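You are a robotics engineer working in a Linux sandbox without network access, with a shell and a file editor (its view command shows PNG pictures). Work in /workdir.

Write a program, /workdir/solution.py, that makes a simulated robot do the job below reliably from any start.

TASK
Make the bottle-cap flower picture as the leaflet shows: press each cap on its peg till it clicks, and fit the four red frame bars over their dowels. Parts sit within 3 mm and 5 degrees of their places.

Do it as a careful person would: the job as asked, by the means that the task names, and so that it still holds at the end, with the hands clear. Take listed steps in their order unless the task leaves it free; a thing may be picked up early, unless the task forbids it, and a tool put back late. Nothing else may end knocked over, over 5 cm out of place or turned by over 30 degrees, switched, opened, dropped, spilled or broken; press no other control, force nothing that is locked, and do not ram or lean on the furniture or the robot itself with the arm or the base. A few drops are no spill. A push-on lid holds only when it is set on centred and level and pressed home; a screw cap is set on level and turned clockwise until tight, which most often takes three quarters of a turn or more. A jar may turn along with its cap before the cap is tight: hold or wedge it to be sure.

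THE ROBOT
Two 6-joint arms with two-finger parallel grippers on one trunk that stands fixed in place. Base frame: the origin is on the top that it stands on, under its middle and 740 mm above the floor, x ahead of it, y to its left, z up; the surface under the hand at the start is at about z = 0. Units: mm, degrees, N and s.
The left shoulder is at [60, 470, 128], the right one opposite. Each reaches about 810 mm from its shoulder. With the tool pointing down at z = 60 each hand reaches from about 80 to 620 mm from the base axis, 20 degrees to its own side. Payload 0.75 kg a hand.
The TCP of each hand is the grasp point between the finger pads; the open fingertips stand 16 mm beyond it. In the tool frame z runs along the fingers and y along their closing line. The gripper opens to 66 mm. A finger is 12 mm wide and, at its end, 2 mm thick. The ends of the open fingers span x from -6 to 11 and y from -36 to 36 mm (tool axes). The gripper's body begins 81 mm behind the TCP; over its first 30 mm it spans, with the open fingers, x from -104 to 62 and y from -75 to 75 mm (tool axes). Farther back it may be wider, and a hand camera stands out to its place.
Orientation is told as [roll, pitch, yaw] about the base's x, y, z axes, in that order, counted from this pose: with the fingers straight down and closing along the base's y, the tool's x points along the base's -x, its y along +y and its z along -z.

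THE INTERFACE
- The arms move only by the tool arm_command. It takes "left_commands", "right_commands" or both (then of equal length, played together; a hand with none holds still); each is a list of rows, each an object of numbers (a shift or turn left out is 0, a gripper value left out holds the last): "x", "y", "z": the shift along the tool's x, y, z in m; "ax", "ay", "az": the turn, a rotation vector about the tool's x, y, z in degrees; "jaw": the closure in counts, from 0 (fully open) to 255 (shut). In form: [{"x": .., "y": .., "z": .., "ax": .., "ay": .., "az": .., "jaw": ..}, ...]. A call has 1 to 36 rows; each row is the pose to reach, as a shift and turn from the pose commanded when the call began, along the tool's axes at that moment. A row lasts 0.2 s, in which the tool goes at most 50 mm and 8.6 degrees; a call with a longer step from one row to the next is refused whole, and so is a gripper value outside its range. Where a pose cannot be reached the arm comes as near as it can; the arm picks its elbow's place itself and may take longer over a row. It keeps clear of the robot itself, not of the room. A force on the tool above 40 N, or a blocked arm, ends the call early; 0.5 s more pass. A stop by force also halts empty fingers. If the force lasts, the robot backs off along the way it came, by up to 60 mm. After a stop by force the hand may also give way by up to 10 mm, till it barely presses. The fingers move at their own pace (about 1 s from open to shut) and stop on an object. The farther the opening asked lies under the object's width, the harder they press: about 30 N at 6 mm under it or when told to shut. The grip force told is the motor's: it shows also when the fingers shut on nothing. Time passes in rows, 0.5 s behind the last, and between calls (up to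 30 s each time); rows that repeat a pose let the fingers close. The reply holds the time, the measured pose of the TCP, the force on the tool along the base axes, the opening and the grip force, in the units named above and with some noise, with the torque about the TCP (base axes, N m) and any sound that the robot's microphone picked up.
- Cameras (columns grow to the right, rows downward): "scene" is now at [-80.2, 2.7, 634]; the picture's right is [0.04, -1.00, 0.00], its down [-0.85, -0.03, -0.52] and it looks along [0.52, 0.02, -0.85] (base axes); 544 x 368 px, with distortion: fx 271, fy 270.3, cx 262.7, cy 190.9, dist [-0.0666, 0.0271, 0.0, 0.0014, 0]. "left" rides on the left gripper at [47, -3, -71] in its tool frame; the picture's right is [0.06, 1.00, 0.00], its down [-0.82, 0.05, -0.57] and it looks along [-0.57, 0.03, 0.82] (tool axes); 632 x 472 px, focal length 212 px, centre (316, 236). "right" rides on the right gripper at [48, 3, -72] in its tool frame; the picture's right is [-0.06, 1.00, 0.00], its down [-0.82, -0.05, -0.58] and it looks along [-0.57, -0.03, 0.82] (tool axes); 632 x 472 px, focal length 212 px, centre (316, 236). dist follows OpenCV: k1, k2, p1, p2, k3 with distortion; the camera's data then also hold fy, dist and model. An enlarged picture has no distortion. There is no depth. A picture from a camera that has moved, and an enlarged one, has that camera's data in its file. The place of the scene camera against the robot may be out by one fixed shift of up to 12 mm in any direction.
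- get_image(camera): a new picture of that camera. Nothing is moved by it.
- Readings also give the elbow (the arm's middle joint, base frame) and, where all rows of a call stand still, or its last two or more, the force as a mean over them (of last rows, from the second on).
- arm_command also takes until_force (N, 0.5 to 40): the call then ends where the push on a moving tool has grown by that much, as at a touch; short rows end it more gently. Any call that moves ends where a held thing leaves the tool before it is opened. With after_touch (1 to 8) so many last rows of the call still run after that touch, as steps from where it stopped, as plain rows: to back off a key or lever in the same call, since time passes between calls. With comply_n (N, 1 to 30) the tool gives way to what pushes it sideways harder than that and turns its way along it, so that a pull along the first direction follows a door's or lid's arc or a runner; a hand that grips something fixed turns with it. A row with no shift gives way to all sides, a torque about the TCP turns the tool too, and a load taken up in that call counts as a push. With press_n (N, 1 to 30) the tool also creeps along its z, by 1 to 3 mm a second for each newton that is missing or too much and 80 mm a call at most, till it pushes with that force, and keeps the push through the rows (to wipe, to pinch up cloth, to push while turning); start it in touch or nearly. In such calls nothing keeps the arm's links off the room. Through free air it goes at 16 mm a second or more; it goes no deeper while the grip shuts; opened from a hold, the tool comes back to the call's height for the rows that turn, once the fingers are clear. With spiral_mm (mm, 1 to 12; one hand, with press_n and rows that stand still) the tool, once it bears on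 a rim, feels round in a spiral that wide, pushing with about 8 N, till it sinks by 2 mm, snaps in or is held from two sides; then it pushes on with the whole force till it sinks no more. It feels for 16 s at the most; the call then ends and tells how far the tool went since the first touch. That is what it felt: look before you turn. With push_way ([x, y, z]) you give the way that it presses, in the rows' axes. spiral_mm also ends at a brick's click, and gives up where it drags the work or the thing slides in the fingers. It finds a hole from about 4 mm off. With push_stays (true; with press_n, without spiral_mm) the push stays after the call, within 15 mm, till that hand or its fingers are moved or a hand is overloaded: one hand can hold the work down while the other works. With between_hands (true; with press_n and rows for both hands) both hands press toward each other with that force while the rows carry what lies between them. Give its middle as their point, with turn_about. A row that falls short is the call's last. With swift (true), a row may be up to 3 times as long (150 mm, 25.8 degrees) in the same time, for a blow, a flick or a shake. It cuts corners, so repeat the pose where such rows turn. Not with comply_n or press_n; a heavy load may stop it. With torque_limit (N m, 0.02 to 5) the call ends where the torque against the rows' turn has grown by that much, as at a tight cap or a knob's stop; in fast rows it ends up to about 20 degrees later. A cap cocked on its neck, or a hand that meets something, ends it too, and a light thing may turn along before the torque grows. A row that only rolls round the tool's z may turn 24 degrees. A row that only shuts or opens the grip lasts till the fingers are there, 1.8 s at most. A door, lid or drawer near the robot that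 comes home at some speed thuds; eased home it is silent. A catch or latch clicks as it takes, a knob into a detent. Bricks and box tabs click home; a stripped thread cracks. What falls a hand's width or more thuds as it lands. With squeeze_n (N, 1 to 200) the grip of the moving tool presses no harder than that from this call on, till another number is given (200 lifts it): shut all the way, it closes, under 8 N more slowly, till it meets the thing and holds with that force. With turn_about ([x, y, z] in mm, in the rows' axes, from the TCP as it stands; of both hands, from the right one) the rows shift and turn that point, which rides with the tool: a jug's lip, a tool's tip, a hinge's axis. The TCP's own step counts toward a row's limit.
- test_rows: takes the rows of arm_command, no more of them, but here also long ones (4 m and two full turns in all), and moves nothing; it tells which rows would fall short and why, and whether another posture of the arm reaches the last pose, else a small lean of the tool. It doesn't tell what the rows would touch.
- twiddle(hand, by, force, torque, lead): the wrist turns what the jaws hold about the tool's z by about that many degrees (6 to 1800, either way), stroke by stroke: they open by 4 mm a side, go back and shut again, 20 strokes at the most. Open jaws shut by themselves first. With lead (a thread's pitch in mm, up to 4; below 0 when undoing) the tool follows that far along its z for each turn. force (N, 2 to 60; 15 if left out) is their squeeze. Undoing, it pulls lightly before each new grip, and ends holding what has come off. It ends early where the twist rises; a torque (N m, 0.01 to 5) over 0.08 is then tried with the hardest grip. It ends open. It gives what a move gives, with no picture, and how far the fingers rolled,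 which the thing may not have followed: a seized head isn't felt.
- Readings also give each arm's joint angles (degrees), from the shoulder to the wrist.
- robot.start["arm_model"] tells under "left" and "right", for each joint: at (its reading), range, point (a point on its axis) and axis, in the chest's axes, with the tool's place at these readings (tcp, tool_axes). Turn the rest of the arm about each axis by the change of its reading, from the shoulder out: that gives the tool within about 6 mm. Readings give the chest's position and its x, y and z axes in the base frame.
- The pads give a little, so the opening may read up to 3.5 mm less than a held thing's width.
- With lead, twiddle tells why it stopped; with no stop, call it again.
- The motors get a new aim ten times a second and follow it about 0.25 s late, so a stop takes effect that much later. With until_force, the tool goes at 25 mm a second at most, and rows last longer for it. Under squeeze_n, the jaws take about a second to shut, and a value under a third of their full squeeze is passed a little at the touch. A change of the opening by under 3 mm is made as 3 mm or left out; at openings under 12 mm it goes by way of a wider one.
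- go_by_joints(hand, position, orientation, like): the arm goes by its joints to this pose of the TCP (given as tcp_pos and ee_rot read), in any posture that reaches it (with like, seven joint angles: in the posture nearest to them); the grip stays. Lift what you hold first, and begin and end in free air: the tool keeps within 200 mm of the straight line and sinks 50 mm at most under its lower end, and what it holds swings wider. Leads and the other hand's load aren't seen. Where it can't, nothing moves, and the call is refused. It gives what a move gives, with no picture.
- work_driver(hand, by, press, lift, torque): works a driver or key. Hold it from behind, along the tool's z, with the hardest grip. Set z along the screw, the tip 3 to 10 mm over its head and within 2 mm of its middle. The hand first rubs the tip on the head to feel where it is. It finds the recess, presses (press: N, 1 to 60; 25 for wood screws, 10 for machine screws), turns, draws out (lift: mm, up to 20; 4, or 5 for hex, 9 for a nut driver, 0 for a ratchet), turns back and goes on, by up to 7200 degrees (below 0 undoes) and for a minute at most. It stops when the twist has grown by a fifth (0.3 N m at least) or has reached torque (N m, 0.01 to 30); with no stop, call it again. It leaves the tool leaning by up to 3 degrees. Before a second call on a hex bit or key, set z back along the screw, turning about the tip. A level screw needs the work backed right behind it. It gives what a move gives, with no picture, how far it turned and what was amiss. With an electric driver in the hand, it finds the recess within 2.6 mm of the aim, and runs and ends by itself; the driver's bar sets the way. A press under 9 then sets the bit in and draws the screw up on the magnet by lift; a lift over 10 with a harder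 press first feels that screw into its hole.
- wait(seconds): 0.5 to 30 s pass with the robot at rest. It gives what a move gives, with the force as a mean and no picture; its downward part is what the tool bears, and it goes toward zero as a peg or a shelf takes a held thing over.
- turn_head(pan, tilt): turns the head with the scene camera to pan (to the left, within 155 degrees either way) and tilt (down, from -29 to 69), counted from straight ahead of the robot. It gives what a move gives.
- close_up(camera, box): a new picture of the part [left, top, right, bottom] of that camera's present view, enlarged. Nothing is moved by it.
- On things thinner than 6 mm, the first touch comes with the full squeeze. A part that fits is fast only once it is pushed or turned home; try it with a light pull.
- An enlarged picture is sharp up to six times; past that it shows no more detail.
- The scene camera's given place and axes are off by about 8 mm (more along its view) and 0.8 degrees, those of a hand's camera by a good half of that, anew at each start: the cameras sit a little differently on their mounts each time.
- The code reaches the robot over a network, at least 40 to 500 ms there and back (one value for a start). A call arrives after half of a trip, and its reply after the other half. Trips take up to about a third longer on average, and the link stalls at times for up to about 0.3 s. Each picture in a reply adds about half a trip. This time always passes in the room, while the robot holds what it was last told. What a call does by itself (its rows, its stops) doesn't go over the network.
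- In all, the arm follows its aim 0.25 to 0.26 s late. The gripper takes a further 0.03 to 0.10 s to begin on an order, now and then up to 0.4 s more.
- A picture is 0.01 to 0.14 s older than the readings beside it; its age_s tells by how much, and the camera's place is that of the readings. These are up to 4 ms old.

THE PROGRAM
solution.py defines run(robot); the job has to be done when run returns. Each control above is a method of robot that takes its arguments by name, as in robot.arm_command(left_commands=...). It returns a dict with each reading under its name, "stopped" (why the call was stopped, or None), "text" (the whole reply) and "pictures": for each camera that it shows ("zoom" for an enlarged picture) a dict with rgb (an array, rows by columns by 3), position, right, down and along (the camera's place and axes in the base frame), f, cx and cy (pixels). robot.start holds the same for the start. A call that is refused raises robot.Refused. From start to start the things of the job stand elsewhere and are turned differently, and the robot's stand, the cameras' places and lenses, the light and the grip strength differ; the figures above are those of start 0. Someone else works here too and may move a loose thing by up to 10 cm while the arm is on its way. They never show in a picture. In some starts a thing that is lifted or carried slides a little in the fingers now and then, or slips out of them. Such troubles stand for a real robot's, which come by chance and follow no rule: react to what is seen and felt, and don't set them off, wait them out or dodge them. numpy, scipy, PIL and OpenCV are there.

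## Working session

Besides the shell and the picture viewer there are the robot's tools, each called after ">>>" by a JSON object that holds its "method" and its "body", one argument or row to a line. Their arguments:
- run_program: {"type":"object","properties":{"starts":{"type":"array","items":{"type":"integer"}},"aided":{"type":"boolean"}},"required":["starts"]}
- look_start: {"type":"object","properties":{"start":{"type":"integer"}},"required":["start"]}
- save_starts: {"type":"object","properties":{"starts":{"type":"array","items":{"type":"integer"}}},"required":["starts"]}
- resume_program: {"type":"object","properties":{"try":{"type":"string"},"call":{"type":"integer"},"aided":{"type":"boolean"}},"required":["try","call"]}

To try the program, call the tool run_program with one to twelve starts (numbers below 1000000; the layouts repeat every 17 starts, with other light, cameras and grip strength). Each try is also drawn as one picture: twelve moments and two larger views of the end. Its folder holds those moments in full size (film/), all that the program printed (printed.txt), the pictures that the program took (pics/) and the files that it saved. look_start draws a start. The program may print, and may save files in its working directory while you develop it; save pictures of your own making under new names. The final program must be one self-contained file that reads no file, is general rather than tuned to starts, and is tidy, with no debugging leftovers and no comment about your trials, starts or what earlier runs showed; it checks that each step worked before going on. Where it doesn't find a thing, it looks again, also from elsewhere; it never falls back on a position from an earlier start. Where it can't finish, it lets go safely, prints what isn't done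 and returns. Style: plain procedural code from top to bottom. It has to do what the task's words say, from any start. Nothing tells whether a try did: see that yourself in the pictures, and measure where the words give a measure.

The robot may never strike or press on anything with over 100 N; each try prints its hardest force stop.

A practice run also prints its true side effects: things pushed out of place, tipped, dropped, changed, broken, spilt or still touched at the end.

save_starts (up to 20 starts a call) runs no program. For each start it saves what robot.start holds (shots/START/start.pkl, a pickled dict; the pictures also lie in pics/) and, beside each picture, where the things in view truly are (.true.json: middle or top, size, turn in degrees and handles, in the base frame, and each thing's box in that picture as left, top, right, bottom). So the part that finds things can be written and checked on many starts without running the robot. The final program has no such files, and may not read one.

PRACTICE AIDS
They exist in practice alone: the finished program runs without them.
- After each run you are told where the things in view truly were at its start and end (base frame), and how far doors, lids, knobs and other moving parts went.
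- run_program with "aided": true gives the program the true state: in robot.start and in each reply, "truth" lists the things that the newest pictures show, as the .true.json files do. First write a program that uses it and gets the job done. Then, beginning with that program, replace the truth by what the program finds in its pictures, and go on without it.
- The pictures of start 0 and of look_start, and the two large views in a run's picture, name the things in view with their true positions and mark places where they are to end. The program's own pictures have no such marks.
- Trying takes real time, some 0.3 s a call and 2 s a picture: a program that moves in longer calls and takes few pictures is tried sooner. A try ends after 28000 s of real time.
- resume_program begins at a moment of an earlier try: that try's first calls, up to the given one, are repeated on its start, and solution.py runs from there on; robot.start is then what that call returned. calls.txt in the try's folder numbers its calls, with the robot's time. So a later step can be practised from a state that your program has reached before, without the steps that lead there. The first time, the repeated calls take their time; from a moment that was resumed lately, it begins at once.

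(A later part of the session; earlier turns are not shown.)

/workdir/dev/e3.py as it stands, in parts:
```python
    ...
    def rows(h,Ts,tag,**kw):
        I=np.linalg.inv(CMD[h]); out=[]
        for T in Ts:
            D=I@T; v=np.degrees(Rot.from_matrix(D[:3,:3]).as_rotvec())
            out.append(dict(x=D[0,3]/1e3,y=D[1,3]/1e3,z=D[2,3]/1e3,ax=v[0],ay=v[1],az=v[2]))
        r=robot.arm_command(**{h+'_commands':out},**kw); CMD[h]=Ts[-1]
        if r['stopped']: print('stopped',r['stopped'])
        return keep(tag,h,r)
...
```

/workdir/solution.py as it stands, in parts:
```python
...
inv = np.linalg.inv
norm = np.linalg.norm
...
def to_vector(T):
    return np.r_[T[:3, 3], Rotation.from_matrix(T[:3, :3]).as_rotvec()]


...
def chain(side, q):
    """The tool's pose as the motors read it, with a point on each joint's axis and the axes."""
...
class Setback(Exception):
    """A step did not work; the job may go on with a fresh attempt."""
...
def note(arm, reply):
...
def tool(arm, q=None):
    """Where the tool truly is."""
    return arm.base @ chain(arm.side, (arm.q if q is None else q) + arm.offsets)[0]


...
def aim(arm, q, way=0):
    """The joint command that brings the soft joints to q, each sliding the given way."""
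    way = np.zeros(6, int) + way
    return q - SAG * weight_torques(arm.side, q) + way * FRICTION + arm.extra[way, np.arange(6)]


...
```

```bash
cd /workdir && cat src/40_survey.py src/50_plan.py
```

```text
# ---------------------------------------------------------------- surveying the table


def zoom_on(job, xs, ys):
    """An enlarged picture of a patch of the table from the scene camera."""
    uv = pixels(job.overview, apply(inv(job.eye), [[x, y, 0] for x in xs for y in ys]))
    box = np.r_[np.maximum(uv.min(0), 0), np.minimum(uv.max(0), job.overview.size)]
    return make_view(job.robot.close_up(camera="scene", box=[int(b) for b in box])["pictures"]["zoom"])


def find_board(job):
    """Turn the head till the board is seen; this also tells where the scene camera truly is."""
    for pan, tilt in ((0, 55), (0, 62), (12, 50), (-12, 50)):
        job.robot.turn_head(pan=pan, tilt=tilt)
        job.overview = make_view(job.robot.get_image(camera="scene")["pictures"]["scene"])
        job.eye = job.overview.told
        view = zoom_on(job, (100, 600), (-250, 250))
        fit = search_board(view, view.told, (330, 0))
        if fit is not None:
            job.board = levelled(view.told @ fit.X)
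            job.eye = job.board @ inv(fit.X)
            return
    raise Setback("the board is not in sight")


def find_leaflets(job, view):
    """The x of the leaflets' foot behind the board, and the y of their right-hand end."""
    low = job.board[:2, 3] + [135, -330]
    image, seen = flatten(view, job.eye, low, low + [150, 660], CELL, 0)
    light, plain = logs(image)[..., 1], seen & is_pale(image)
    step = np.where(plain[4:] & plain[:-4], light[4:] - light[:-4], 0)
    votes = (step > 0.35).mean(1)
    if votes.max() < 0.25:
        raise Setback("the leaflets are not in sight")
    first = max(np.argmax(votes > 0.6 * votes.max()) - 4, 0)
    band = step[first:first + 17]
    edge = cv2.morphologyEx((band.max(0) > 0.35).astype(np.uint8)[None], cv2.MORPH_OPEN, np.ones((1, 21)))[0] > 0
    return low + CELL * np.array([first + 2 + np.percentile(band.argmax(0)[edge], 15), edge.argmax()])


def on_board(job, x, y):
    local = apply(inv(job.board), np.stack([x, y, 0 * x], -1))
    return (abs(local[..., :2]) < BOARD_HALF + 4).all(-1)


def on_table(job, x, y):
    behind_leaflets = (x > job.leaflets[0] - 2) & (y > job.leaflets[1] - 10 - 0.4 * (x - job.leaflets[0]))
    return ~on_board(job, x, y) & ~behind_leaflets


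def find_clutter(job, view):
    """Spots on the table that something coloured takes up."""
    cell = 6
    image, seen = flatten(view, job.eye, TABLE_LOW, TABLE_HIGH, cell, 0)
    spots = TABLE_LOW + cell * np.argwhere(seen)
    red, blue = (t[seen] - np.median(t[seen]) for t in tints(image))
    spots = spots[(np.hypot(red, blue) > 0.3) & on_table(job, *spots.T)]
    local = apply(inv(job.board), np.c_[spots, np.zeros(len(spots))])
    return spots[(abs(local[:, :2]) > BOARD_HALF + 35).any(1)]


def fitted_parts(job):
    return [SimpleNamespace(kind=p.kind, pose=job.board @ p.seat) for p in job.places if p.filled]


def missing(job, kind):
    """How many parts of a kind are neither fitted nor known to lie somewhere."""
    return sum(p.kind == kind and not p.filled for p in job.places) - sum(p.kind == kind for p in job.parts)


def is_known(job, part):
    """Whether a listed part of the same colour lies in this one's place."""
    if part.kind in COLOURS:
        alike = [p for p in job.parts if p.kind == part.kind]
    else:
        alike = [p for p in job.parts if p.kind in BAR_LENGTH]
    apart = gaps(apply(part.pose, holes(part.kind) / 2), footprints(alike)).max(0)
    return (apart < (10 if part.stray else 4)).any()


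def failures(job, part):
    """How often something has gone wrong just where this part lies."""
    return sum(norm(part.pose[:2, 3] - spot) < 15 for spot in job.mishaps)


def may_lean(job, part):
    """Whether a part lies so close to another or to the board that it may be propped up."""
    rim = apply(part.pose, outline_points(part.kind))
    others = footprints([p for p in job.parts if p is not part])
    return on_board(job, rim[:, 0], rim[:, 1]).any() or (gaps(rim, others) < 3).any()


def find_strays(job, view, eye, kind):
    """Parts of a kind that seem to lie askew or on the board."""
    alike = footprints([p for p in fitted_parts(job) if p.kind == kind or p.kind in BAR_LENGTH])

    def allowed(x, y):
        near = (on_table(job, x + 15, y) | on_board(job, x + 15, y)) & (abs(y) < 515)
        return near & (gaps(np.c_[x, y], alike) > 7).all(1)

    return [part for part in guess_parts(job, view, eye, BOARD_TOP, allowed) if part.kind == kind]


def list_parts(job, shots):
    """Add the loose parts that these views show; those near a mishap may also lie askew."""
    def from_mishap(part):
        return min(norm(part.pose[:2, 3] - spot) for spot in job.mishaps)

    found = [part for view, eye in shots for part in find_parts(job, view, eye)]
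    for part in sorted(found, key=lambda p: -p.share):
        if missing(job, part.kind) > 0 and not is_known(job, part):
            job.parts.append(part)
    for kind in (*COLOURS, *BAR_LENGTH):
        if job.mishaps and missing(job, kind) > 0:
            for part in sorted((p for shot in shots for p in find_strays(job, *shot, kind)), key=from_mishap):
                if from_mishap(part) < 200 and missing(job, kind) > 0 and failures(job, part) < 4 \
                        and not is_known(job, part):
                    job.parts.append(part)
    for part in job.parts:
        part.stray = part.stray or failures(job, part) in ((0, 1, 2) if may_lean(job, part) else (2,))
    job.clutter = job.clutter[(gaps(job.clutter, footprints(job.parts)) > 24).all(1)]
    trace("parts", [sum(p.kind == k for p in job.parts) for k in (*COLOURS, *BAR_LENGTH)], [(p.kind, p.pose[:2, 3].round().tolist()) for p in job.parts if p.stray], "missing", [missing(job, k) for k in (*COLOURS, *BAR_LENGTH)])  #dbg


def survey(job):
    """Park both arms, see where the board is and list the parts that lie loose."""
    for arm in job.arms:
        park(arm)
    x, y = job.board[:2, 3]
    views = [zoom_on(job, (x - 260, x + 290), (y - 290, y + 290)), zoom_on(job, (-20, x + 230), (100, 640)),
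             zoom_on(job, (-20, x + 350), (-640, -100))]
    fit = search_board(views[0], job.eye, (x, y), job.capped)
    if fit is not None:
        job.board = levelled(job.eye @ fit.X)
    if job.leaflets is None:
        job.leaflets = find_leaflets(job, views[0])
    job.parts, job.clutter = [], np.vstack([find_clutter(job, view) for view in views])
    list_parts(job, [(view, job.eye) for view in views])


def look_round(job):
    """Search with the hand cameras for what the scene camera cannot see."""
    for arm in job.arms:
        for x, y, yaw in ((330, 450, 45), (330, 300, 0), (280, 120, -30), (200, 160, -110)):
            goal = pose([x, y * arm.side, 170], hand_axes(np.radians(yaw) * arm.side))
            if reachable(arm, goal, 0.04):
                travel(arm, goal, width=OPEN)
                list_parts(job, [(look(arm), camera(arm))])
        park(arm)


# ---------------------------------------------------------------- keeping clear of things

LEAFLET_LEAN, LEAFLET_H = np.radians(25), 280.0
ROBOT_BODY = np.array([(0, 0, 50, 30), (0, 0, 32, 700)] + [(60, y, r, h) for y in (470, -470)
                                                           for r, h in ((105, 20), (60, 170))], float)
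PAD_X = 3.0
COMFORTABLE_REACH = 550.0


def footprints(parts):
    """Parts as rounded strips: the two ends, the radius and the top of each."""
    strips = np.zeros((len(parts), 6))
    for strip, part in zip(strips, parts):
        half, radius = (0, CAP_R) if part.kind in COLOURS else (BAR_LENGTH[part.kind] / 2 - 5, BAR_W / 2)
        ends = apply(part.pose, [[half, 0, BAR_H], [-half, 0, BAR_H]])
        strip[:] = [*ends[:, :2].ravel(), radius, ends[:, 2].max()]
    return strips


def posts(spots, radius, top):
    spots = np.reshape(spots, (-1, np.shape(spots)[-1]))[:, :2]
    return np.c_[spots, spots, np.zeros(len(spots)) + radius, np.zeros(len(spots)) + top]


def gaps(points, strips):
    """The level distance from each point to each strip."""
    run = strips[:, 2:4] - strips[:, :2]
    offset = points[:, None, :2] - strips[:, :2]
    share = np.clip((offset * run).sum(2) / ((run ** 2).sum(1) + 1e-9), 0, 1)
    return norm(offset - share[..., None] * run, axis=2) - strips[:, 4]


def obstacles(arm, without=None):
    """All that stands on the table as strips, leaving out one loose part or one place."""
    job = arm.job
    corners = apply(job.board, np.c_[[[1, 1], [1, -1], [-1, -1], [-1, 1]] * BOARD_HALF, np.zeros(4)])[:, :2]
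    strips = [np.c_[corners, np.roll(corners, 1, 0), np.ones(4), np.full(4, BOARD_TOP)], posts(job.clutter, 4, 80),
              posts(apply(arm.base, ROBOT_BODY[:, :3] * [1, 1, 0]), ROBOT_BODY[:, 2], ROBOT_BODY[:, 3])]
    strips.append(footprints([part for part in job.parts + fitted_parts(job) if part is not without]))
    for place in job.places:
        seat = job.board @ place.seat
        if place is without or place.filled:
            continue
        if place.kind in COLOURS:
            strips.append(posts(seat[:2, 3], PEG_R, BOARD_TOP + PEG_H))
        else:
            strips.append(posts(apply(seat, holes(place.kind)), 3, BOARD_TOP + DOWEL_H))
    return np.vstack(strips)


def holes(kind):
    return np.array([[1, 0, 0], [-1, 0, 0]]) * BAR_HOLE.get(kind, 0.0)


def leaflet_room(job, points):
    """How far points stay from the leaflets, which lean back behind the board."""
    ahead = (job.leaflets[0] - points[:, 0]) * np.cos(LEAFLET_LEAN) + points[:, 2] * np.sin(LEAFLET_LEAN)
    return np.max([ahead, job.leaflets[1] - points[:, 1], points[:, 2] - LEAFLET_H], axis=0).min() - 4


def room(job, points, strips):
    """How far points stay from the strips that reach up to them and from the leaflets."""
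    strips = strips[gaps(points.mean(0)[None], strips)[0] < 40 + norm(points - points.mean(0), axis=1).max()]
    level = np.where(points[:, 2:] < strips[:, 5] + 1.5, gaps(points, strips), 99).min(initial=99)
    return min(level, leaflet_room(job, points))


def bearing(arm, T):
    """The direction from the shoulder to the wrist, and how far that is."""
    wrist = T[:3, 3] - WRIST_TO_TCP * T[:3, 2] - apply(arm.base, SHOULDER * [1, arm.side, 1])
    return np.arctan2(wrist[1], wrist[0]), norm(wrist[:2])


def hand_yaw(T):
    return np.arctan2(-T[0, 1], T[1, 1])


def awkwardness(arm, T, width, strips):
    """A cost for working at the tool pose T; it is infinite where that cannot be done."""
    way, reach = bearing(arm, T)
    twist = abs(wrap(hand_yaw(T) - way))
    if reach > 588 or twist > 2.2 or not all(reachable(arm, raised(T, h), 0.04) for h in (0, 55)):
        return np.inf
    clear = room(arm.job, apply(T, hand_hull(width)), strips)
    if clear < 0.3:
        return np.inf
    failures = sum(norm(T[:3, 3] - P[:3, 3]) < 15 and angle_between(T, P) < 0.3 for P in arm.tried)
    stretch = 0.15 * max(reach - COMFORTABLE_REACH, 0) + 0.05 * max(190 - reach, 0)
    return 12 / min(clear, 12) + 0.5 * twist ** 2 + stretch + 3 * failures


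# ---------------------------------------------------------------- choosing how to hold a part


def part_width(kind):
    return 2 * CAP_R if kind in COLOURS else BAR_W


def hold_pose(lean, shift=0.0):
    """The tool's pose in the frame of a part that it holds."""
    axes = hand_axes(0, lean)
    pad = np.array([shift, 0, 3.5 + 5 * abs(np.sin(lean))])
    return pose(pad - axes @ [PAD_X, 0, TIP], axes)


def best_turn(arm, kind, where, hold, width, strips):
    """The cheapest way to turn a part's frame at where, given its symmetry: cost and pose."""
    turns = np.radians(np.arange(0, 360, 12 if kind in COLOURS else 180))
    options = [where @ pose(rotation=rot_z(turn)) for turn in turns]
    return min(((awkwardness(arm, P @ hold, width, strips), P) for P in options), key=lambda o: o[0])


def holds(kind):
    """The ways to hold a part, each with a cost."""
    shifts = {"long": [0, -20, -40], "short": [0, -20]}.get(kind, [0])
    return [(abs(lean) / 8 + abs(shift) / 15, hold_pose(np.radians(lean), shift))
            for lean in (0, 10, 20, 30, 40, -12, -24) for shift in shifts]


def plan_transfer(arm, part, goal, place=None):
    """The best way for this arm to take a loose part and to put it at goal."""
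    best = SimpleNamespace(cost=np.inf)
    width, around_part, around_goal = part_width(part.kind), obstacles(arm, part), obstacles(arm, place or part)
    if max(bearing(arm, P)[1] for P in (part.pose, goal)) > 750:
        return best
    for cost, hold in sorted(holds(part.kind), key=lambda h: h[0]):
        if cost + 2 > best.cost:
            break
        put, end = best_turn(arm, part.kind, goal, hold, width + 8, around_goal)
        if put < np.inf:
            take, start = best_turn(arm, part.kind, part.pose, hold, width + 12, around_part)
            if cost + take + put < best.cost:
                best = SimpleNamespace(cost=cost + take + put, arm=arm, part=part, hold=hold, start=start, end=end)
    return best


# ---------------------------------------------------------------- travelling


def swing(arm, A, B, share):
    """A pose between two others on a path that goes round the shoulder."""
    shoulder = pose(apply(arm.base, SHOULDER * [1, arm.side, 0]))
    ways = np.array([bearing(arm, T)[0] for T in (A, B)])
    twists = wrap(np.array([hand_yaw(A), hand_yaw(B)]) - ways)
    ends = [pose(rotation=rot_z(-way)) @ inv(shoulder) @ T for way, T in zip(ways, (A, B))]
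    T = between(*(pose(E[:3, 3], rot_z(-twist) @ E[:3, :3]) for E, twist in zip(ends, twists)), share)
    mix = [1 - share, share]
    return shoulder @ pose(rotation=rot_z(ways @ mix)) @ pose(T[:3, 3], rot_z(twists @ mix) @ T[:3, :3])


def travel(arm, goal, load=np.zeros((0, 3)), width=None, pace=28.0):
    """Go to goal through free air, by a detour if the hand or its load would come near something."""
    start, strips = tool(arm), obstacles(arm)
    hull = np.vstack([hand_hull(max(arm.width, width or 0)), load])
    turn = abs(joints(arm, goal) - arm.q).max()
    count = 2 + int(max(norm(goal[:3, 3] - start[:3, 3]) / pace, turn / np.radians(5)))
    best = None
    for detour in ([0, 0, 0], [-35, 0, 0], [35, 0, 0], [0, 0, 40], [-70, 0, 30], [70, 0, 30], [0, 0, 100], [-70, 0, 100]):
        path = [pose(np.sin(np.pi * s) ** 0.7 * np.array(detour)) @ swing(arm, start, goal, s)
                for s in eased(count + int(norm(detour) / 15))[:-1]] + [goal]
        clear = [room(arm.job, apply(T, hull), strips) if reachable(arm, T) else -99 for T in path]
        if best is None or min(clear) > best[0] + 1:
            best = min(clear), path
        if min(clear) >= min(10, clear[0] - 1, clear[-1] - 1):
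            break
    follow(arm, [joints(arm, T) for T in best[1]], width)


def park(arm):
    if not arm.parked:
        travel(arm, park_pose(arm), pace=35)
        arm.parked = True
```

```bash
cd /workdir && cat src/60_handle.py
```

```text
# ---------------------------------------------------------------- taking, fitting and putting down

CARRY_HEIGHT = 42.0
ROLL_HOLDS = [hold_pose(np.radians(lean)) for lean in (-41, 46)]
NUDGES = [(0, 0, 0), (0, 0, 0), (1.5, 0, 0), (-1.5, 0, 0), (0, 1.5, 0), (0, -1.5, 0)]


def locate(view, eye, part, guess, within):
    """Where a view from eye shows a loose part that should lie at guess; a stray may lie askew."""
    if part.kind in COLOURS:
        rest = [8, 0.2, 0.2, 1e-4] if part.stray else [0.1, 1e-4, 1e-4, 1e-4]
    else:
        rest = [8, 1e-4, 0.06, 0.08] if part.stray else [1, 1e-4, 0.002, within / 200]
    reaches = [r for r in (16, 8, 4, 2, 2 if part.kind in COLOURS else 1) if r <= within]
    fit = fit_part(view, part.kind, inv(eye) @ guess, [within, within] + rest, reaches)
    at = eye @ fit.X
    trace("locate", part.kind, fit.shares, V(inv(guess) @ at))  #dbg
    LOG.append(("locate", ROBOT[0].calls, part.kind, eye, guess, at, part.stray))  #dbg
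    seen = fit.share > 0.55 if part.kind in COLOURS else fit.shares[0] > 0.45 and fit.shares[1:].max() > 0.45
    if not seen or not -12 < at[2, 3] < 36:
        raise Setback(f"the {part.kind} part is not where it lay")
    if part.stray and part.kind in COLOURS:
        return pose(apply(at, CAP_H / 2 * UP) - CAP_H / 2 * UP, guess[:3, :3])
    return at


def approach(plan):
    """Bring the open hand over a part and see just where it lies; tell whether the plan still fits."""
    arm, part, hold = plan.arm, plan.part, plan.hold
    for other in arm.job.arms:
        if other is not arm:
            park(other)
    width = part_width(part.kind) + 12
    back = min(0, 40 - BAR_HOLE.get(part.kind, 0) - hold[0, 3])
    travel(arm, raised(plan.start, 50) @ pose([back, 0, 0]) @ hold, width=width)
    at = locate(look(arm), camera(arm), part, plan.start, 16)
    moved = norm(at[:3, 3] - plan.start[:3, 3])
    part.pose = plan.start = at
    return moved < 5 or moved < 10 and room(arm.job, apply(at @ hold, hand_hull(width)), obstacles(arm, part)) > 3


def reach_down(arm, part, at, hold):
    """Lower the open fingers round a part; the touch on the table tells how high it truly lies."""
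    move(arm, raised(at, 35) @ hold, 12)
    move(arm, raised(at, 16) @ hold, 12)
    settle(arm, raised(at, 16) @ hold, 1.0, slack=2)
    view, eye = look(arm), camera(arm)
    at = locate(view, eye, part, at, 4)
    if part.stray:
        if not sink(arm, raised(at, 12) @ hold, 11):
            return at
        return raised(at, (tool(arm) @ inv(hold))[2, 3] + 1 - at[2, 3])
    touched = sink(arm, raised(at, 1.5) @ hold)
    table = apply(tool(arm), hand_hull(arm.width))[:, 2].min()
    trace("table", touched, table, at[2, 3], arm.force)  #dbg
    if not touched or table > 7:
        raise Setback(f"the fingers could not get down round the {part.kind} part")
    at = pose((at[:3, 3] - eye[:3, 3]) * (table - at[2, 3]) / (at[2, 3] - eye[2, 3])) @ at
    again = locate(view, eye, part, at, 4)
    return again if part.kind in COLOURS else again @ pose([(inv(again) @ at)[0, 3], 0, 0])


def close_on(arm, kind, tolerance):
    grip(arm, 0)
    trace("width", arm.width)  #dbg
    if abs(arm.width - part_width(kind) + 1.2) > tolerance:
        raise Setback(f"the fingers did not close on the {kind} part")


def take(plan):
    """Pick up the part under the hand and lift it."""
    arm, part, hold = plan.arm, plan.part, plan.hold
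    at = reach_down(arm, part, plan.start, hold)
    move(arm, at @ hold, 4)
    miss = settle(arm, at @ hold, 1.5 if part.stray else 0.7, apply(inv(hold), holes(part.kind)), 2 if part.stray else 1)
    trace("take", part.kind, arm.name, "miss", miss, V(hold @ inv(tool(arm)) @ at))  #dbg
    close_on(arm, part.kind, 6 if part.stray else 2.6)
    held = inv(tool(arm)) @ at
    held[1, 3] = 0
    arm.load = SimpleNamespace(kind=part.kind, held=held, source=None if part.stray else at)
    arm.job.parts = [p for p in arm.job.parts if p is not part]
    move(arm, raised(at, max(CARRY_HEIGHT - at[2, 3], 25)) @ inv(held), 10)


def carry(arm, end):
    """Bring the load over end, first drawing it away from the leaflets."""
    load = arm.load
    outline = apply(load.held, outline_points(load.kind))
    spare = leaflet_room(arm.job, apply(tool(arm), outline))
    if spare < 4:
        move(arm, pose([spare - 6, 0, 0]) @ tool(arm), 10)
    travel(arm, raised(end, CARRY_HEIGHT - end[2, 3]) @ inv(load.held), outline, pace=22)


def look_at_load(arm, view):
    """Note how the load now sits in the fingers; it may have slid down."""
    load = arm.load
    turns, reaches = ([0.002, 0.002, 1e-4], (6, 3, 2)) if load.kind in COLOURS else ([0.005, 0.05, 0.03], (6, 3, 1.5, 1))
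    fit = fit_part(view, load.kind, inv(arm.mount) @ load.held, [0.4, 1, 3] + turns, reaches)
    trace("load", fit.shares, V(inv(load.held) @ arm.mount @ fit.X))  #dbg
    LOG.append(("load", ROBOT[0].calls, load.kind, arm.mount, load.held, tool(arm), arm.job.board, list(arm.job.capped), arm.side, arm.q))  #dbg
    if fit.share > 0.5:
        load.held = arm.mount @ fit.X


def look_at_board(arm, view):
    """The board's pose as this view shows it."""
    job, eye = arm.job, camera(arm)
    fit = track_board(view, inv(eye) @ job.board, (4, 2, 1, 0.7), job.capped, [4, 4, 1, 0.003, 0.003, 0.01])
    trace("board", fit.share, fit.hits, V(inv(job.board) @ eye @ fit.X))  #dbg
    if fit.share < 0.2 or fit.hits < 60:
        raise Setback("the board is not where it was")
    job.board = levelled(eye @ fit.X)
    return eye @ fit.X


def height_over(arm, end):
    """How high the load's underside is over end."""
    return (inv(end) @ tool(arm) @ arm.load.held)[2, 3]


def wiggle(arm, goal):
    """Bear lightly toward goal while the wrist circles, so that the load can find its way on."""
    share = np.linspace(0, 1, 33)[1:]
    radius = 2.5 * np.minimum(0.3 + share, 1) * np.minimum(8 * (1 - share), 1)
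    wrist = np.linalg.pinv(jacobian(arm.side, arm.q)[[0, 1, 5], 3:])
    turns = np.c_[radius * np.cos(22 * share), radius * np.sin(22 * share), 0 * share] @ wrist.T
    ways = np.sign(np.diff(turns, axis=0, prepend=0)).astype(int)
    q = joints(arm, goal)
    send(arm, [aim(arm, q + np.r_[0, 0, 0, turn], np.r_[0, 1, 0, way]) for turn, way in zip(turns, ways)])


def lower(arm, end, top):
    """Let the load down on end in small steps; tell whether it got past the height top."""
    hand = inv(arm.load.held)
    for height in (top - 1, top - 3, top - 6):
        follow(arm, [joints(arm, raised(end, height) @ hand)] * 2)
        trace("  lower", height, apply(inv(end) @ tool(arm) @ inv(hand), holes(arm.load.kind)[0]), arm.force)  #dbg
        if height_over(arm, end) > height + 2.5:
            wiggle(arm, raised(end, top - 3) @ hand)
            trace("  wiggle", apply(inv(end) @ tool(arm) @ inv(hand), holes(arm.load.kind)[0]), arm.force)  #dbg
            if height_over(arm, end) > top - 1.5:
                return False
            break
    move(arm, end @ hand, 3)
    trace("  lower", 0, apply(inv(end) @ tool(arm) @ inv(hand), holes(arm.load.kind)[0]), arm.force)  #dbg
    return height_over(arm, end) < top - 4


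def let_go(arm):
    """Open the fingers a little and draw them off upward."""
    load, arm.load = arm.load, None
    grip(arm, part_width(load.kind) + 8)
    start = tool(arm)
    move(arm, raised(start, 14), 4)
    move(arm, raised(start, CARRY_HEIGHT + 8 - start[2, 3] + TIP), 12)


def put_down(arm, end):
    """Set the load down on the table at end."""
    load = arm.load
    carry(arm, end)
    sink(arm, raised(end, 5 if load.source is not None else 12) @ inv(load.held), 20)
    at = tool(arm) @ load.held
    trace("put down", V(inv(end) @ at))  #dbg
    arm.job.parts.append(SimpleNamespace(kind=load.kind, pose=levelled(at), stray=False))
    let_go(arm)


def roll_upright(arm, at):
    """Roll the held cap on to its side at a spot, take it anew from the other side and roll it on."""
    first, last = (at @ hold for hold in ROLL_HOLDS)
    for lift in (CAP_R - CAP_H / 2, 0):
        move(arm, raised(first, 30), 10)
        move(arm, raised(last, 30), 10)
        move(arm, raised(last, lift + 8), 6)
        settle(arm, raised(last, lift + 8), 1.5, slack=2)
        sink(arm, raised(last, lift + 5), 14)
        if lift:
            side = tool(arm) @ inv(ROLL_HOLDS[1])
            regrip = pose(side[:3, 3] + 0.5 * UP, at[:3, :3]) @ ROLL_HOLDS[0]
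            load, arm.load = arm.load, None
            grip(arm, 2 * CAP_R + 14)
            move(arm, raised(between(tool(arm), regrip, 0.5), 6), 10)
            move(arm, regrip, 10)
            settle(arm, regrip, 1.2, slack=1.5)
            trace("regrip", V(side), V(inv(regrip) @ tool(arm)))  #dbg
            close_on(arm, load.kind, 2.6)
            arm.load = load
    let_go(arm)


def clicked(arm):
    return "snap" in arm.heard or "click" in arm.heard


def grip_higher(arm):
    """Shift the fingers up the load while it rests, so that their tips cannot bear on the board."""
    at = tool(arm) @ arm.load.held
    if apply(inv(arm.load.held), hand_hull(arm.width))[:, 2].min() < 5:
        load, arm.load = arm.load, None
        grip(arm, part_width(load.kind) + 6)
        move(arm, raised(at, 2.5) @ inv(load.held), 3)
        close_on(arm, load.kind, 2.6)
        load.held = inv(tool(arm)) @ at
        load.held[1, 3] = 0
        arm.load = load


def press_home(arm, end):
    """Press a cap harder and harder till it clicks, or a bar once; tell whether it is home."""
    if arm.load.kind in BAR_LENGTH:
        push(arm, end @ inv(arm.load.held), 10)
        trace("  bar", height_over(arm, end), arm.force, arm.heard)  #dbg
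        return height_over(arm, end) < 2.5
    for forces in ((8, 12, 15, 19), (12, 17, 22, 27)):
        for newtons in forces:
            if clicked(arm):
                return True
            push(arm, raised(end, height_over(arm, end) - 0.5) @ inv(arm.load.held), newtons)
            trace("  press", newtons, apply(inv(end) @ tool(arm) @ arm.load.held, [0, 0, 0]), arm.force, arm.heard)  #dbg
        if not clicked(arm):
            grip_higher(arm)
    return clicked(arm)


def fit_load(arm, place, end):
    """Put the load on its peg or dowels and let go."""
    job, load = arm.job, arm.load
    seat, top = inv(job.board) @ end, PEG_H if place.kind in COLOURS else DOWEL_H
    carry(arm, end)
    for nudge in NUDGES:
        move(arm, raised(end, top + 5) @ inv(load.held), 5)
        settle(arm, raised(end, top + 5) @ inv(load.held), 1.5, slack=2.5)
        view = look(arm)
        look_at_load(arm, view)
        end = look_at_board(arm, view) @ seat @ pose(nudge)
        miss = settle(arm, raised(end, top + 2) @ inv(load.held), 0.35, apply(load.held, holes(load.kind)))
        trace("settled", miss, height_over(arm, end))  #dbg
        arm.heard = ""
        try:
            home = lower(arm, end, top) and press_home(arm, end)
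        except Setback:
            if place.kind in BAR_LENGTH or not clicked(arm):
                raise
            home = True
        if home or place.kind in COLOURS and clicked(arm):
            mark(job, place, True)
            return let_go(arm)
    raise Setback(f"the {place.kind} part would not go on")


def mark(job, place, filled):
    place.filled = filled
    job.capped = [p.peg for p in job.places if p.filled and p.kind in COLOURS]
```

```bash
cd /workdir && cat src/90_job.py; cat dev/m_flip.py; cat dev/m_drop.py; ls runs | tail -30
```

```text
# ---------------------------------------------------------------- the job


def leaflet_places():
    """The places on the board, in the leaflet's order."""
    caps = [("yellow", (0, 6)), ("violet", range(1, 6)), ("white", range(7, 12)), ("white", (12,)), ("violet", (13,))]
    places = [(kind, peg, pose([*PEGS[peg], BOARD_TOP])) for kind, pegs in caps for peg in pegs]
    places += [("long", None, pose([x, 0, BOARD_TOP], rot_z(np.pi / 2))) for x in (106, -106)]
    places += [("short", None, pose([0, y, BOARD_TOP])) for y in (151, -151)]
    return [SimpleNamespace(kind=kind, peg=peg, seat=seat, filled=False) for kind, peg, seat in places]


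def free_spots(job, kind):
    """Poses on the table with room round them for such a part."""
    strips, found = obstacles(job.arms[0]), []
    x, y = np.mgrid[90:job.leaflets[0] - 40:15, -480:481:15].reshape(2, -1)
    for axes in [np.eye(3)] if kind in COLOURS else [np.eye(3), rot_z(np.pi / 2)]:
        spots = np.c_[x, y, 0 * x][on_table(job, x, y)]
        for offset in outline_points(kind) @ axes.T:
            rim = spots + offset
            spots = spots[(gaps(rim, strips).min(1) > 16) & (rim[:, 0] < job.leaflets[0] - 20) & (rim[:, 0] > 20)
                          & (abs(rim[:, 1]) < 500) & ~on_board(job, rim[:, 0], rim[:, 1])]
        found += [pose(spot, axes) for spot in spots]
    return found


def handy_spots(job, kind):
    """Some free spots, first those that both hands reach best."""
    spots = free_spots(job, kind)
    spots.sort(key=lambda P: max(bearing(arm, P)[1] for arm in job.arms) + 3 * max(150 - norm(P[:2, 3]), 0))
    return spots[:60:6] + spots[60::max(len(spots) // 10, 1)]


def cheapest(job, parts, goal, place=None):
    return min((plan_transfer(arm, part, goal, place) for part in parts for arm in job.arms), key=lambda p: p.cost)


def plan_relay(job, place, parts):
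    """The first leg of a way by which a part, set down in between, can get to its place."""
    best, seat = SimpleNamespace(cost=np.inf), job.board @ place.seat
    for number, spot in enumerate(handy_spots(job, place.kind)):
        stand_in = SimpleNamespace(kind=place.kind, pose=spot)
        onward = min(plan_transfer(arm, stand_in, seat, place).cost for arm in job.arms)
        if onward + 2 < best.cost:
            plan = cheapest(job, parts, spot)
            plan.cost += onward
            best = plan if plan.cost < best.cost else best
        if best.cost < (9 if number < 9 else np.inf):
            break
    return best


def pick_up(job, plan):
    """Take the plan's part; tell whether it lay so that the plan could be kept."""
    trace(" plan", plan.arm.name, plan.part.stray, V(plan.start), V(plan.hold), V(plan.end))  #dbg
    job.spot = plan.part.pose[:2, 3]
    plan.arm.tried += [plan.start @ plan.hold, plan.end @ plan.hold]
    if not approach(plan):
        return False
    take(plan)
    job.spot = None
    return True


def fetch(job, part):
    """Lay a part that lies askew flat on a free spot."""
    place = next(p for p in job.places if p.kind == part.kind and not p.filled)
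    job.spot = part.pose[:2, 3]
    for _ in range(3):
        plan = plan_relay(job, place, [part])
        trace("FETCH", part.kind, plan.cost)  #dbg
        if plan.cost < np.inf and pick_up(job, plan):
            put_down(plan.arm, plan.end)
            return survey(job)
    raise Setback(f"the stray {part.kind} part cannot be reached")


def plan_roll(job, part):
    """The arm and the pose of a free spot at which a cap is best turned over."""
    best = SimpleNamespace(cost=np.inf)
    spots = free_spots(job, part.kind)
    for arm in job.arms:
        strips = obstacles(arm, part)
        for spot in [levelled(part.pose)] + spots[::max(len(spots) // 40, 1)]:
            for turn in np.radians(np.arange(0, 360, 30)):
                at = pose(spot[:3, 3], rot_z(turn))
                cost = (norm(at[:2, 3] - part.pose[:2, 3]) / 50) ** 0.3
                for hold in ROLL_HOLDS:
                    cost += awkwardness(arm, at @ hold, 2 * CAP_R + 14, strips) if cost < best.cost else np.inf
                if cost < best.cost:
                    best = SimpleNamespace(cost=cost, arm=arm, part=part, hold=ROLL_HOLDS[0], start=at, end=at)
    return best


def turn_over(job, part):
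    """Bring a cap that lies open side up to a roomy spot and roll it upright there."""
    job.spot = part.pose[:2, 3]
    for _ in range(4):
        roll = plan_roll(job, part)
        trace("ROLL", part.kind, roll.cost)  #dbg
        if roll.cost == np.inf:
            break
        if norm(roll.start[:2, 3] - part.pose[:2, 3]) > 1:
            plan = cheapest(job, [part], roll.start)
            if plan.cost < np.inf and pick_up(job, plan):
                put_down(plan.arm, plan.end)
                part = job.parts[-1]
        elif pick_up(job, roll):
            roll_upright(roll.arm, levelled(roll.start))
            return survey(job)
    raise Setback(f"the {part.kind} cap could not be turned over")


def fill(job, place):
    """Bring a part to its place, by way of the table if no hand can do it in one go."""
    if not any(part.kind == place.kind for part in job.parts):
        look_round(job)
    relayed = False
    for _ in range(5):
        parts = [part for part in job.parts if part.kind == place.kind and not part.stray]
        if not parts:
            return print(f"No {place.kind} part lies ready.")
        plan = cheapest(job, parts, job.board @ place.seat, place)
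        relay = plan_relay(job, place, parts) if plan.cost > 10 and not relayed or plan.cost == np.inf else plan
        trace("PLAN", place.kind, place.peg, plan.cost, relay.cost)  #dbg
        if min(plan.cost, relay.cost) == np.inf:
            break
        if plan.cost <= relay.cost + 3:
            if pick_up(job, plan):
                return fit_load(plan.arm, place, plan.end)
        elif pick_up(job, relay):
            put_down(relay.arm, relay.end)
            relayed = True
    raise Setback(f"no {place.kind} part is within reach")


def set_aside(arm):
    """Put the load down where it came from, or else on a free spot."""
    job, load, strips = arm.job, arm.load, obstacles(arm)
    spots = [] if load.source is None else [load.source]
    spots += sorted(free_spots(job, load.kind), key=lambda P: norm(P[:2, 3] - tool(arm)[:2, 3]))[:120:6]
    for spot in spots:
        cost, end = best_turn(arm, load.kind, spot, inv(load.held), part_width(load.kind) + 8, strips)
        if cost < np.inf:
            return put_down(arm, end)
    put_down(arm, spots[0])


def recover(job):
    """Get the hands free and clear, and look the table over afresh."""
    for arm in job.arms:
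        if arm.parked:
            continue
        if arm.load is None and arm.reply[arm.name + "_finger_force"] > 5:
            grip(arm, arm.width + 6)
        move(arm, raised(tool(arm), max(CARRY_HEIGHT + TIP + 10 - tool(arm)[2, 3], 5)), 8)
        jump(arm, tool(arm))
        if arm.load is not None and arm.width > 10:
            set_aside(arm)
        arm.load = None
        grip(arm, 40)
    survey(job)


def succeeds(job, step, *args):
    """Do a step and tell whether it worked."""
    try:
        step(job, *args)
        return True
    except (Setback, job.robot.Refused) as trouble:
        trace("SETBACK", trouble)  #dbg
        print(ROBOT[0].calls, end=" ")  #dbg
        print(f"Setback: {trouble}")
        return False


def attempt(job, step, *args):
    """Do a step; after a setback, note where it happened and clear up."""
    job.spot = None
    if succeeds(job, step, *args):
        return
    job.mishaps += [tool(arm)[:2, 3] for arm in job.arms if not arm.parked] if job.spot is None else [job.spot]
    any(succeeds(job, recover) for _ in range(3))


def prepare(job):
    """Find the board and the parts, and learn where the hands truly are."""
    for arm in job.arms:
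        jump(arm, park_pose(arm))
        arm.parked = True
    find_board(job)
    survey(job)
    for arm in job.arms:
        get_to_know(arm)
        park(arm)


def check_picture(job):
    """Look the board over: a bar that is off its place is done again, a cap in doubt is reported."""
    survey(job)
    x, y = job.board[:2, 3]
    view = zoom_on(job, (x - 150, x + 170), (y - 200, y + 200))
    fit = track_board(view, inv(job.eye) @ job.board, (3, 1.5, 0.7), job.capped, [3, 3, 1, 0.002, 0.002, 0.01])
    job.doubts = []
    for place in [p for p in job.places if p.filled]:
        seat = fit.X @ place.seat
        seen = fit_part(view, place.kind, seat, [3, 3, 0.1, 1e-4, 1e-4, 0.02], (4, 2, 2))
        off = norm(apply(inv(seat) @ seen.X, holes(place.kind)) - holes(place.kind), axis=1).max()
        trace("check", place.kind, place.peg, seen.shares, off)  #dbg
        if seen.shares[0] > (0.55 if place.kind in COLOURS else 0.3) and off < 4:
            continue
        if place.kind in COLOURS:
            job.doubts.append(place)
        else:
            mark(job, place, False)
            job.mishaps.append((job.board @ place.seat)[:2, 3])
    if any(missing(job, kind) > 0 for kind in BAR_LENGTH):
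        survey(job)


def name_of(place):
    x, y = place.seat[:2, 3]
    return f"the {place.kind} {'cap' if place.kind in COLOURS else 'bar'} at ({x:.0f}, {y:.0f}) on the board"


def run(robot):
    robot = Counted(robot)  #dbg
    try:  #dbg
        work(robot)  #dbg
    finally:  #dbg
        print('cpu', round(time.process_time()))  #dbg
        dump()  #dbg
def work(robot):  #dbg
    job = SimpleNamespace(robot=robot, places=leaflet_places(), capped=[], leaflets=None, mishaps=[], doubts=[])
    job.arms = [make_arm(job, "left", 1), make_arm(job, "right", -1)]
    if not any(succeeds(job, prepare) for _ in range(3)):
        print("Not done: no part was fitted.")
        return
    for _ in range(3):
        for place in job.places:
            for _ in range(5):
                strays = [p for p in job.parts if p.stray and failures(job, p) < 4 and missing(job, p.kind) >= 0]
                if strays and not place.filled:
                    attempt(job, fetch, strays[0])
                if not place.filled:
                    attempt(job, fill, place)
        attempt(job, check_picture)
        if all(place.filled for place in job.places):
            break
    for place in job.places:
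        if not place.filled:
            print(f"Not done: {name_of(place)}.")
    for place in job.doubts:
        print(f"In doubt: {name_of(place)}.")
    if all(place.filled for place in job.places) and not job.doubts:
        print("The picture is finished.")
def work(robot):
    job = SimpleNamespace(robot=robot, places=leaflet_places(), capped=[], leaflets=None, mishaps=[], doubts=[])
    job.arms = [make_arm(job, "left", 1), make_arm(job, "right", -1)]
    prepare(job)
    for kind in COLOURS:
        part = min((p for p in job.parts if p.kind == kind), key=lambda p: abs(abs(p.pose[1, 3]) - 300) + abs(p.pose[0, 3] - 300))
        for again in range(2):
            attempt(job, turn_over, part)
            m = [t for t in TRACE if " plan " in t][-1]
            xy = np.array([float(v) for v in m.split("[")[2].split()[:2]])
            part = min((p for p in job.parts if p.kind == kind), key=lambda p: norm(p.pose[:2, 3] - xy))
            print(kind, again, (part.pose[:2, 3] - xy).round(), end="; ")
            if norm(part.pose[:2, 3] - xy) > 40: break
            for lean in (0, 20, 40, -24) if again == 0 else (0,):
                hold = hold_pose(np.radians(lean))
                cost, at, arm = min(((*best_turn(a, kind, part.pose, hold, 40, obstacles(a, part)), a) for a in job.arms), key=lambda o: o[0])
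                if cost == np.inf: continue
                trace("LOOK", kind, again, lean)
                plan = SimpleNamespace(arm=arm, part=part, hold=hold, start=at)
                def peek(job):
                    approach(plan)
                    move(arm, raised(plan.start, 16) @ hold, 12); locate(look(arm), camera(arm), part, plan.start, 8); move(arm, raised(plan.start, 50) @ hold, 12)
                attempt(job, peek)
            for arm in job.arms: park(arm)
            part = min((p for p in job.parts if p.kind == kind), key=lambda p: norm(p.pose[:2, 3] - xy))
def run(robot):
    robot = Counted(robot)
    job = SimpleNamespace(robot=robot, capped=[], leaflets=None, places=leaflet_places())
    job.arms = [make_arm(job, "left", 1), make_arm(job, "right", -1)]
    for arm in job.arms:
        jump(arm, park_pose(arm)); arm.parked = True
    find_board(job); survey(job)
    for arm in job.arms:
        get_to_know(arm); park(arm)
    rng = np.random.default_rng(int(job.board[0, 3] * 10))
    for n, place in enumerate(job.places[:14]):
        try:
            plan = cheapest(job, [p for p in job.parts if p.kind == place.kind], job.board @ place.seat, place)
            take(plan); arm, load = plan.arm, plan.arm.load
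            goal = raised(plan.end, CARRY_HEIGHT - plan.end[2, 3]) @ inv(load.held)
            start = tool(arm)
            count = 2 + int(norm(goal[:3, 3] - start[:3, 3]) / 22)
            path = [joints(arm, swing(arm, start, goal, s)) for s in eased(count)]
            k = int(count * rng.uniform(0.3, 0.9)); rows = []
            for i, q in enumerate(path[:k + 4]):
                T = chain(arm.side, aim(arm, q, np.sign(q - arm.q).astype(int)))[0]; v = to_vector(inv(arm.command) @ T)
                rows.append(dict(zip(("x", "y", "z", "ax", "ay", "az"), np.r_[v[:3] / 1000, np.degrees(v[3:])].tolist())))
                if i >= k - 2: rows[-1]["jaw"] = 120
            try:
                note(arm, robot.arm_command(**{arm.name + "_commands": rows}, swift=True)); arm.command = T
            except robot.Refused as e: print(e)
            arm.load = None
            move(arm, raised(tool(arm), 20)); jump(arm, tool(arm))
        except Setback as e:
            print(e)
            for arm in job.arms:
                if not arm.parked: move(arm, raised(tool(arm), 30)); jump(arm, tool(arm))
    for arm in job.arms: park(arm)
    x, y = job.board[:2, 3]
    zoom_on(job, (x - 160, x + 160), (y - 300, y + 300))
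    dump()
014_start16
014_start4
014_start5
014_start6
014_start8
015_start6
016_start6
017_start15
018_start15
019_start15
020_start13
020_start15
020_start7
021_start22
021_start23
022_start17
022_start18
022_start19
022_start20
022_start21
022_start24
022_start25
022_start26
022_start28
022_start29
022_start31
022_start33
023_start12
023_start17
023_start4
```

```bash
cd /workdir && cat dev/build_dev.sh build.sh && cat > dev/m_inject.py <<'EOF'
_follow = follow
RNG = [None, 0]
def follow(arm, path, width=None):
    if arm.load is not None and len(path) > 7 and RNG[1] < 6 and tool(arm)[2, 3] > 40 and norm(tool(arm, path[-1])[:2, 3] - tool(arm)[:2, 3]) > 60:
        if RNG[0] is None:
            RNG[0] = np.random.default_rng(int(arm.job.board[0, 3] * 10))
        rng = RNG[0]
        if rng.random() < 0.33:
            RNG[1] += 1
            k = max(int(len(path) * rng.uniform(0.45, 0.85)), 4); rows = []
            for i, q in enumerate(path[:k + 1]):
                T = chain(arm.side, aim(arm, q, np.sign(q - arm.q).astype(int)))[0]; v = to_vector(inv(arm.command) @ T)
                rows.append(dict(zip(("x", "y", "z", "ax", "ay", "az"), np.r_[v[:3] / 1000, np.degrees(v[3:])].tolist())))
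                if i >= k - 2: rows[-1]["jaw"] = 120
            note(arm, arm.job.robot.arm_command(**{arm.name + "_commands": rows}, swift=True)); arm.command = T
            kind, arm.load = arm.load.kind, None
            raise Setback(f"DROP {kind} {tool(arm)[:2, 3].round()}")
    return _follow(arm, path, width)
EOF
cat src/[0-8]*.py src/90*.py dev/m_inject.py > solution.py && python -c "import solution"
```

```text
#!/bin/bash
cd /workdir; cat src/[0-9]*.py $1 > solution.py; python3 -m py_compile solution.py
#!/bin/bash
cd /workdir; cat src/[0-8]*.py ${1:-src/90*.py} > solution.py; python3 -m py_compile solution.py
```

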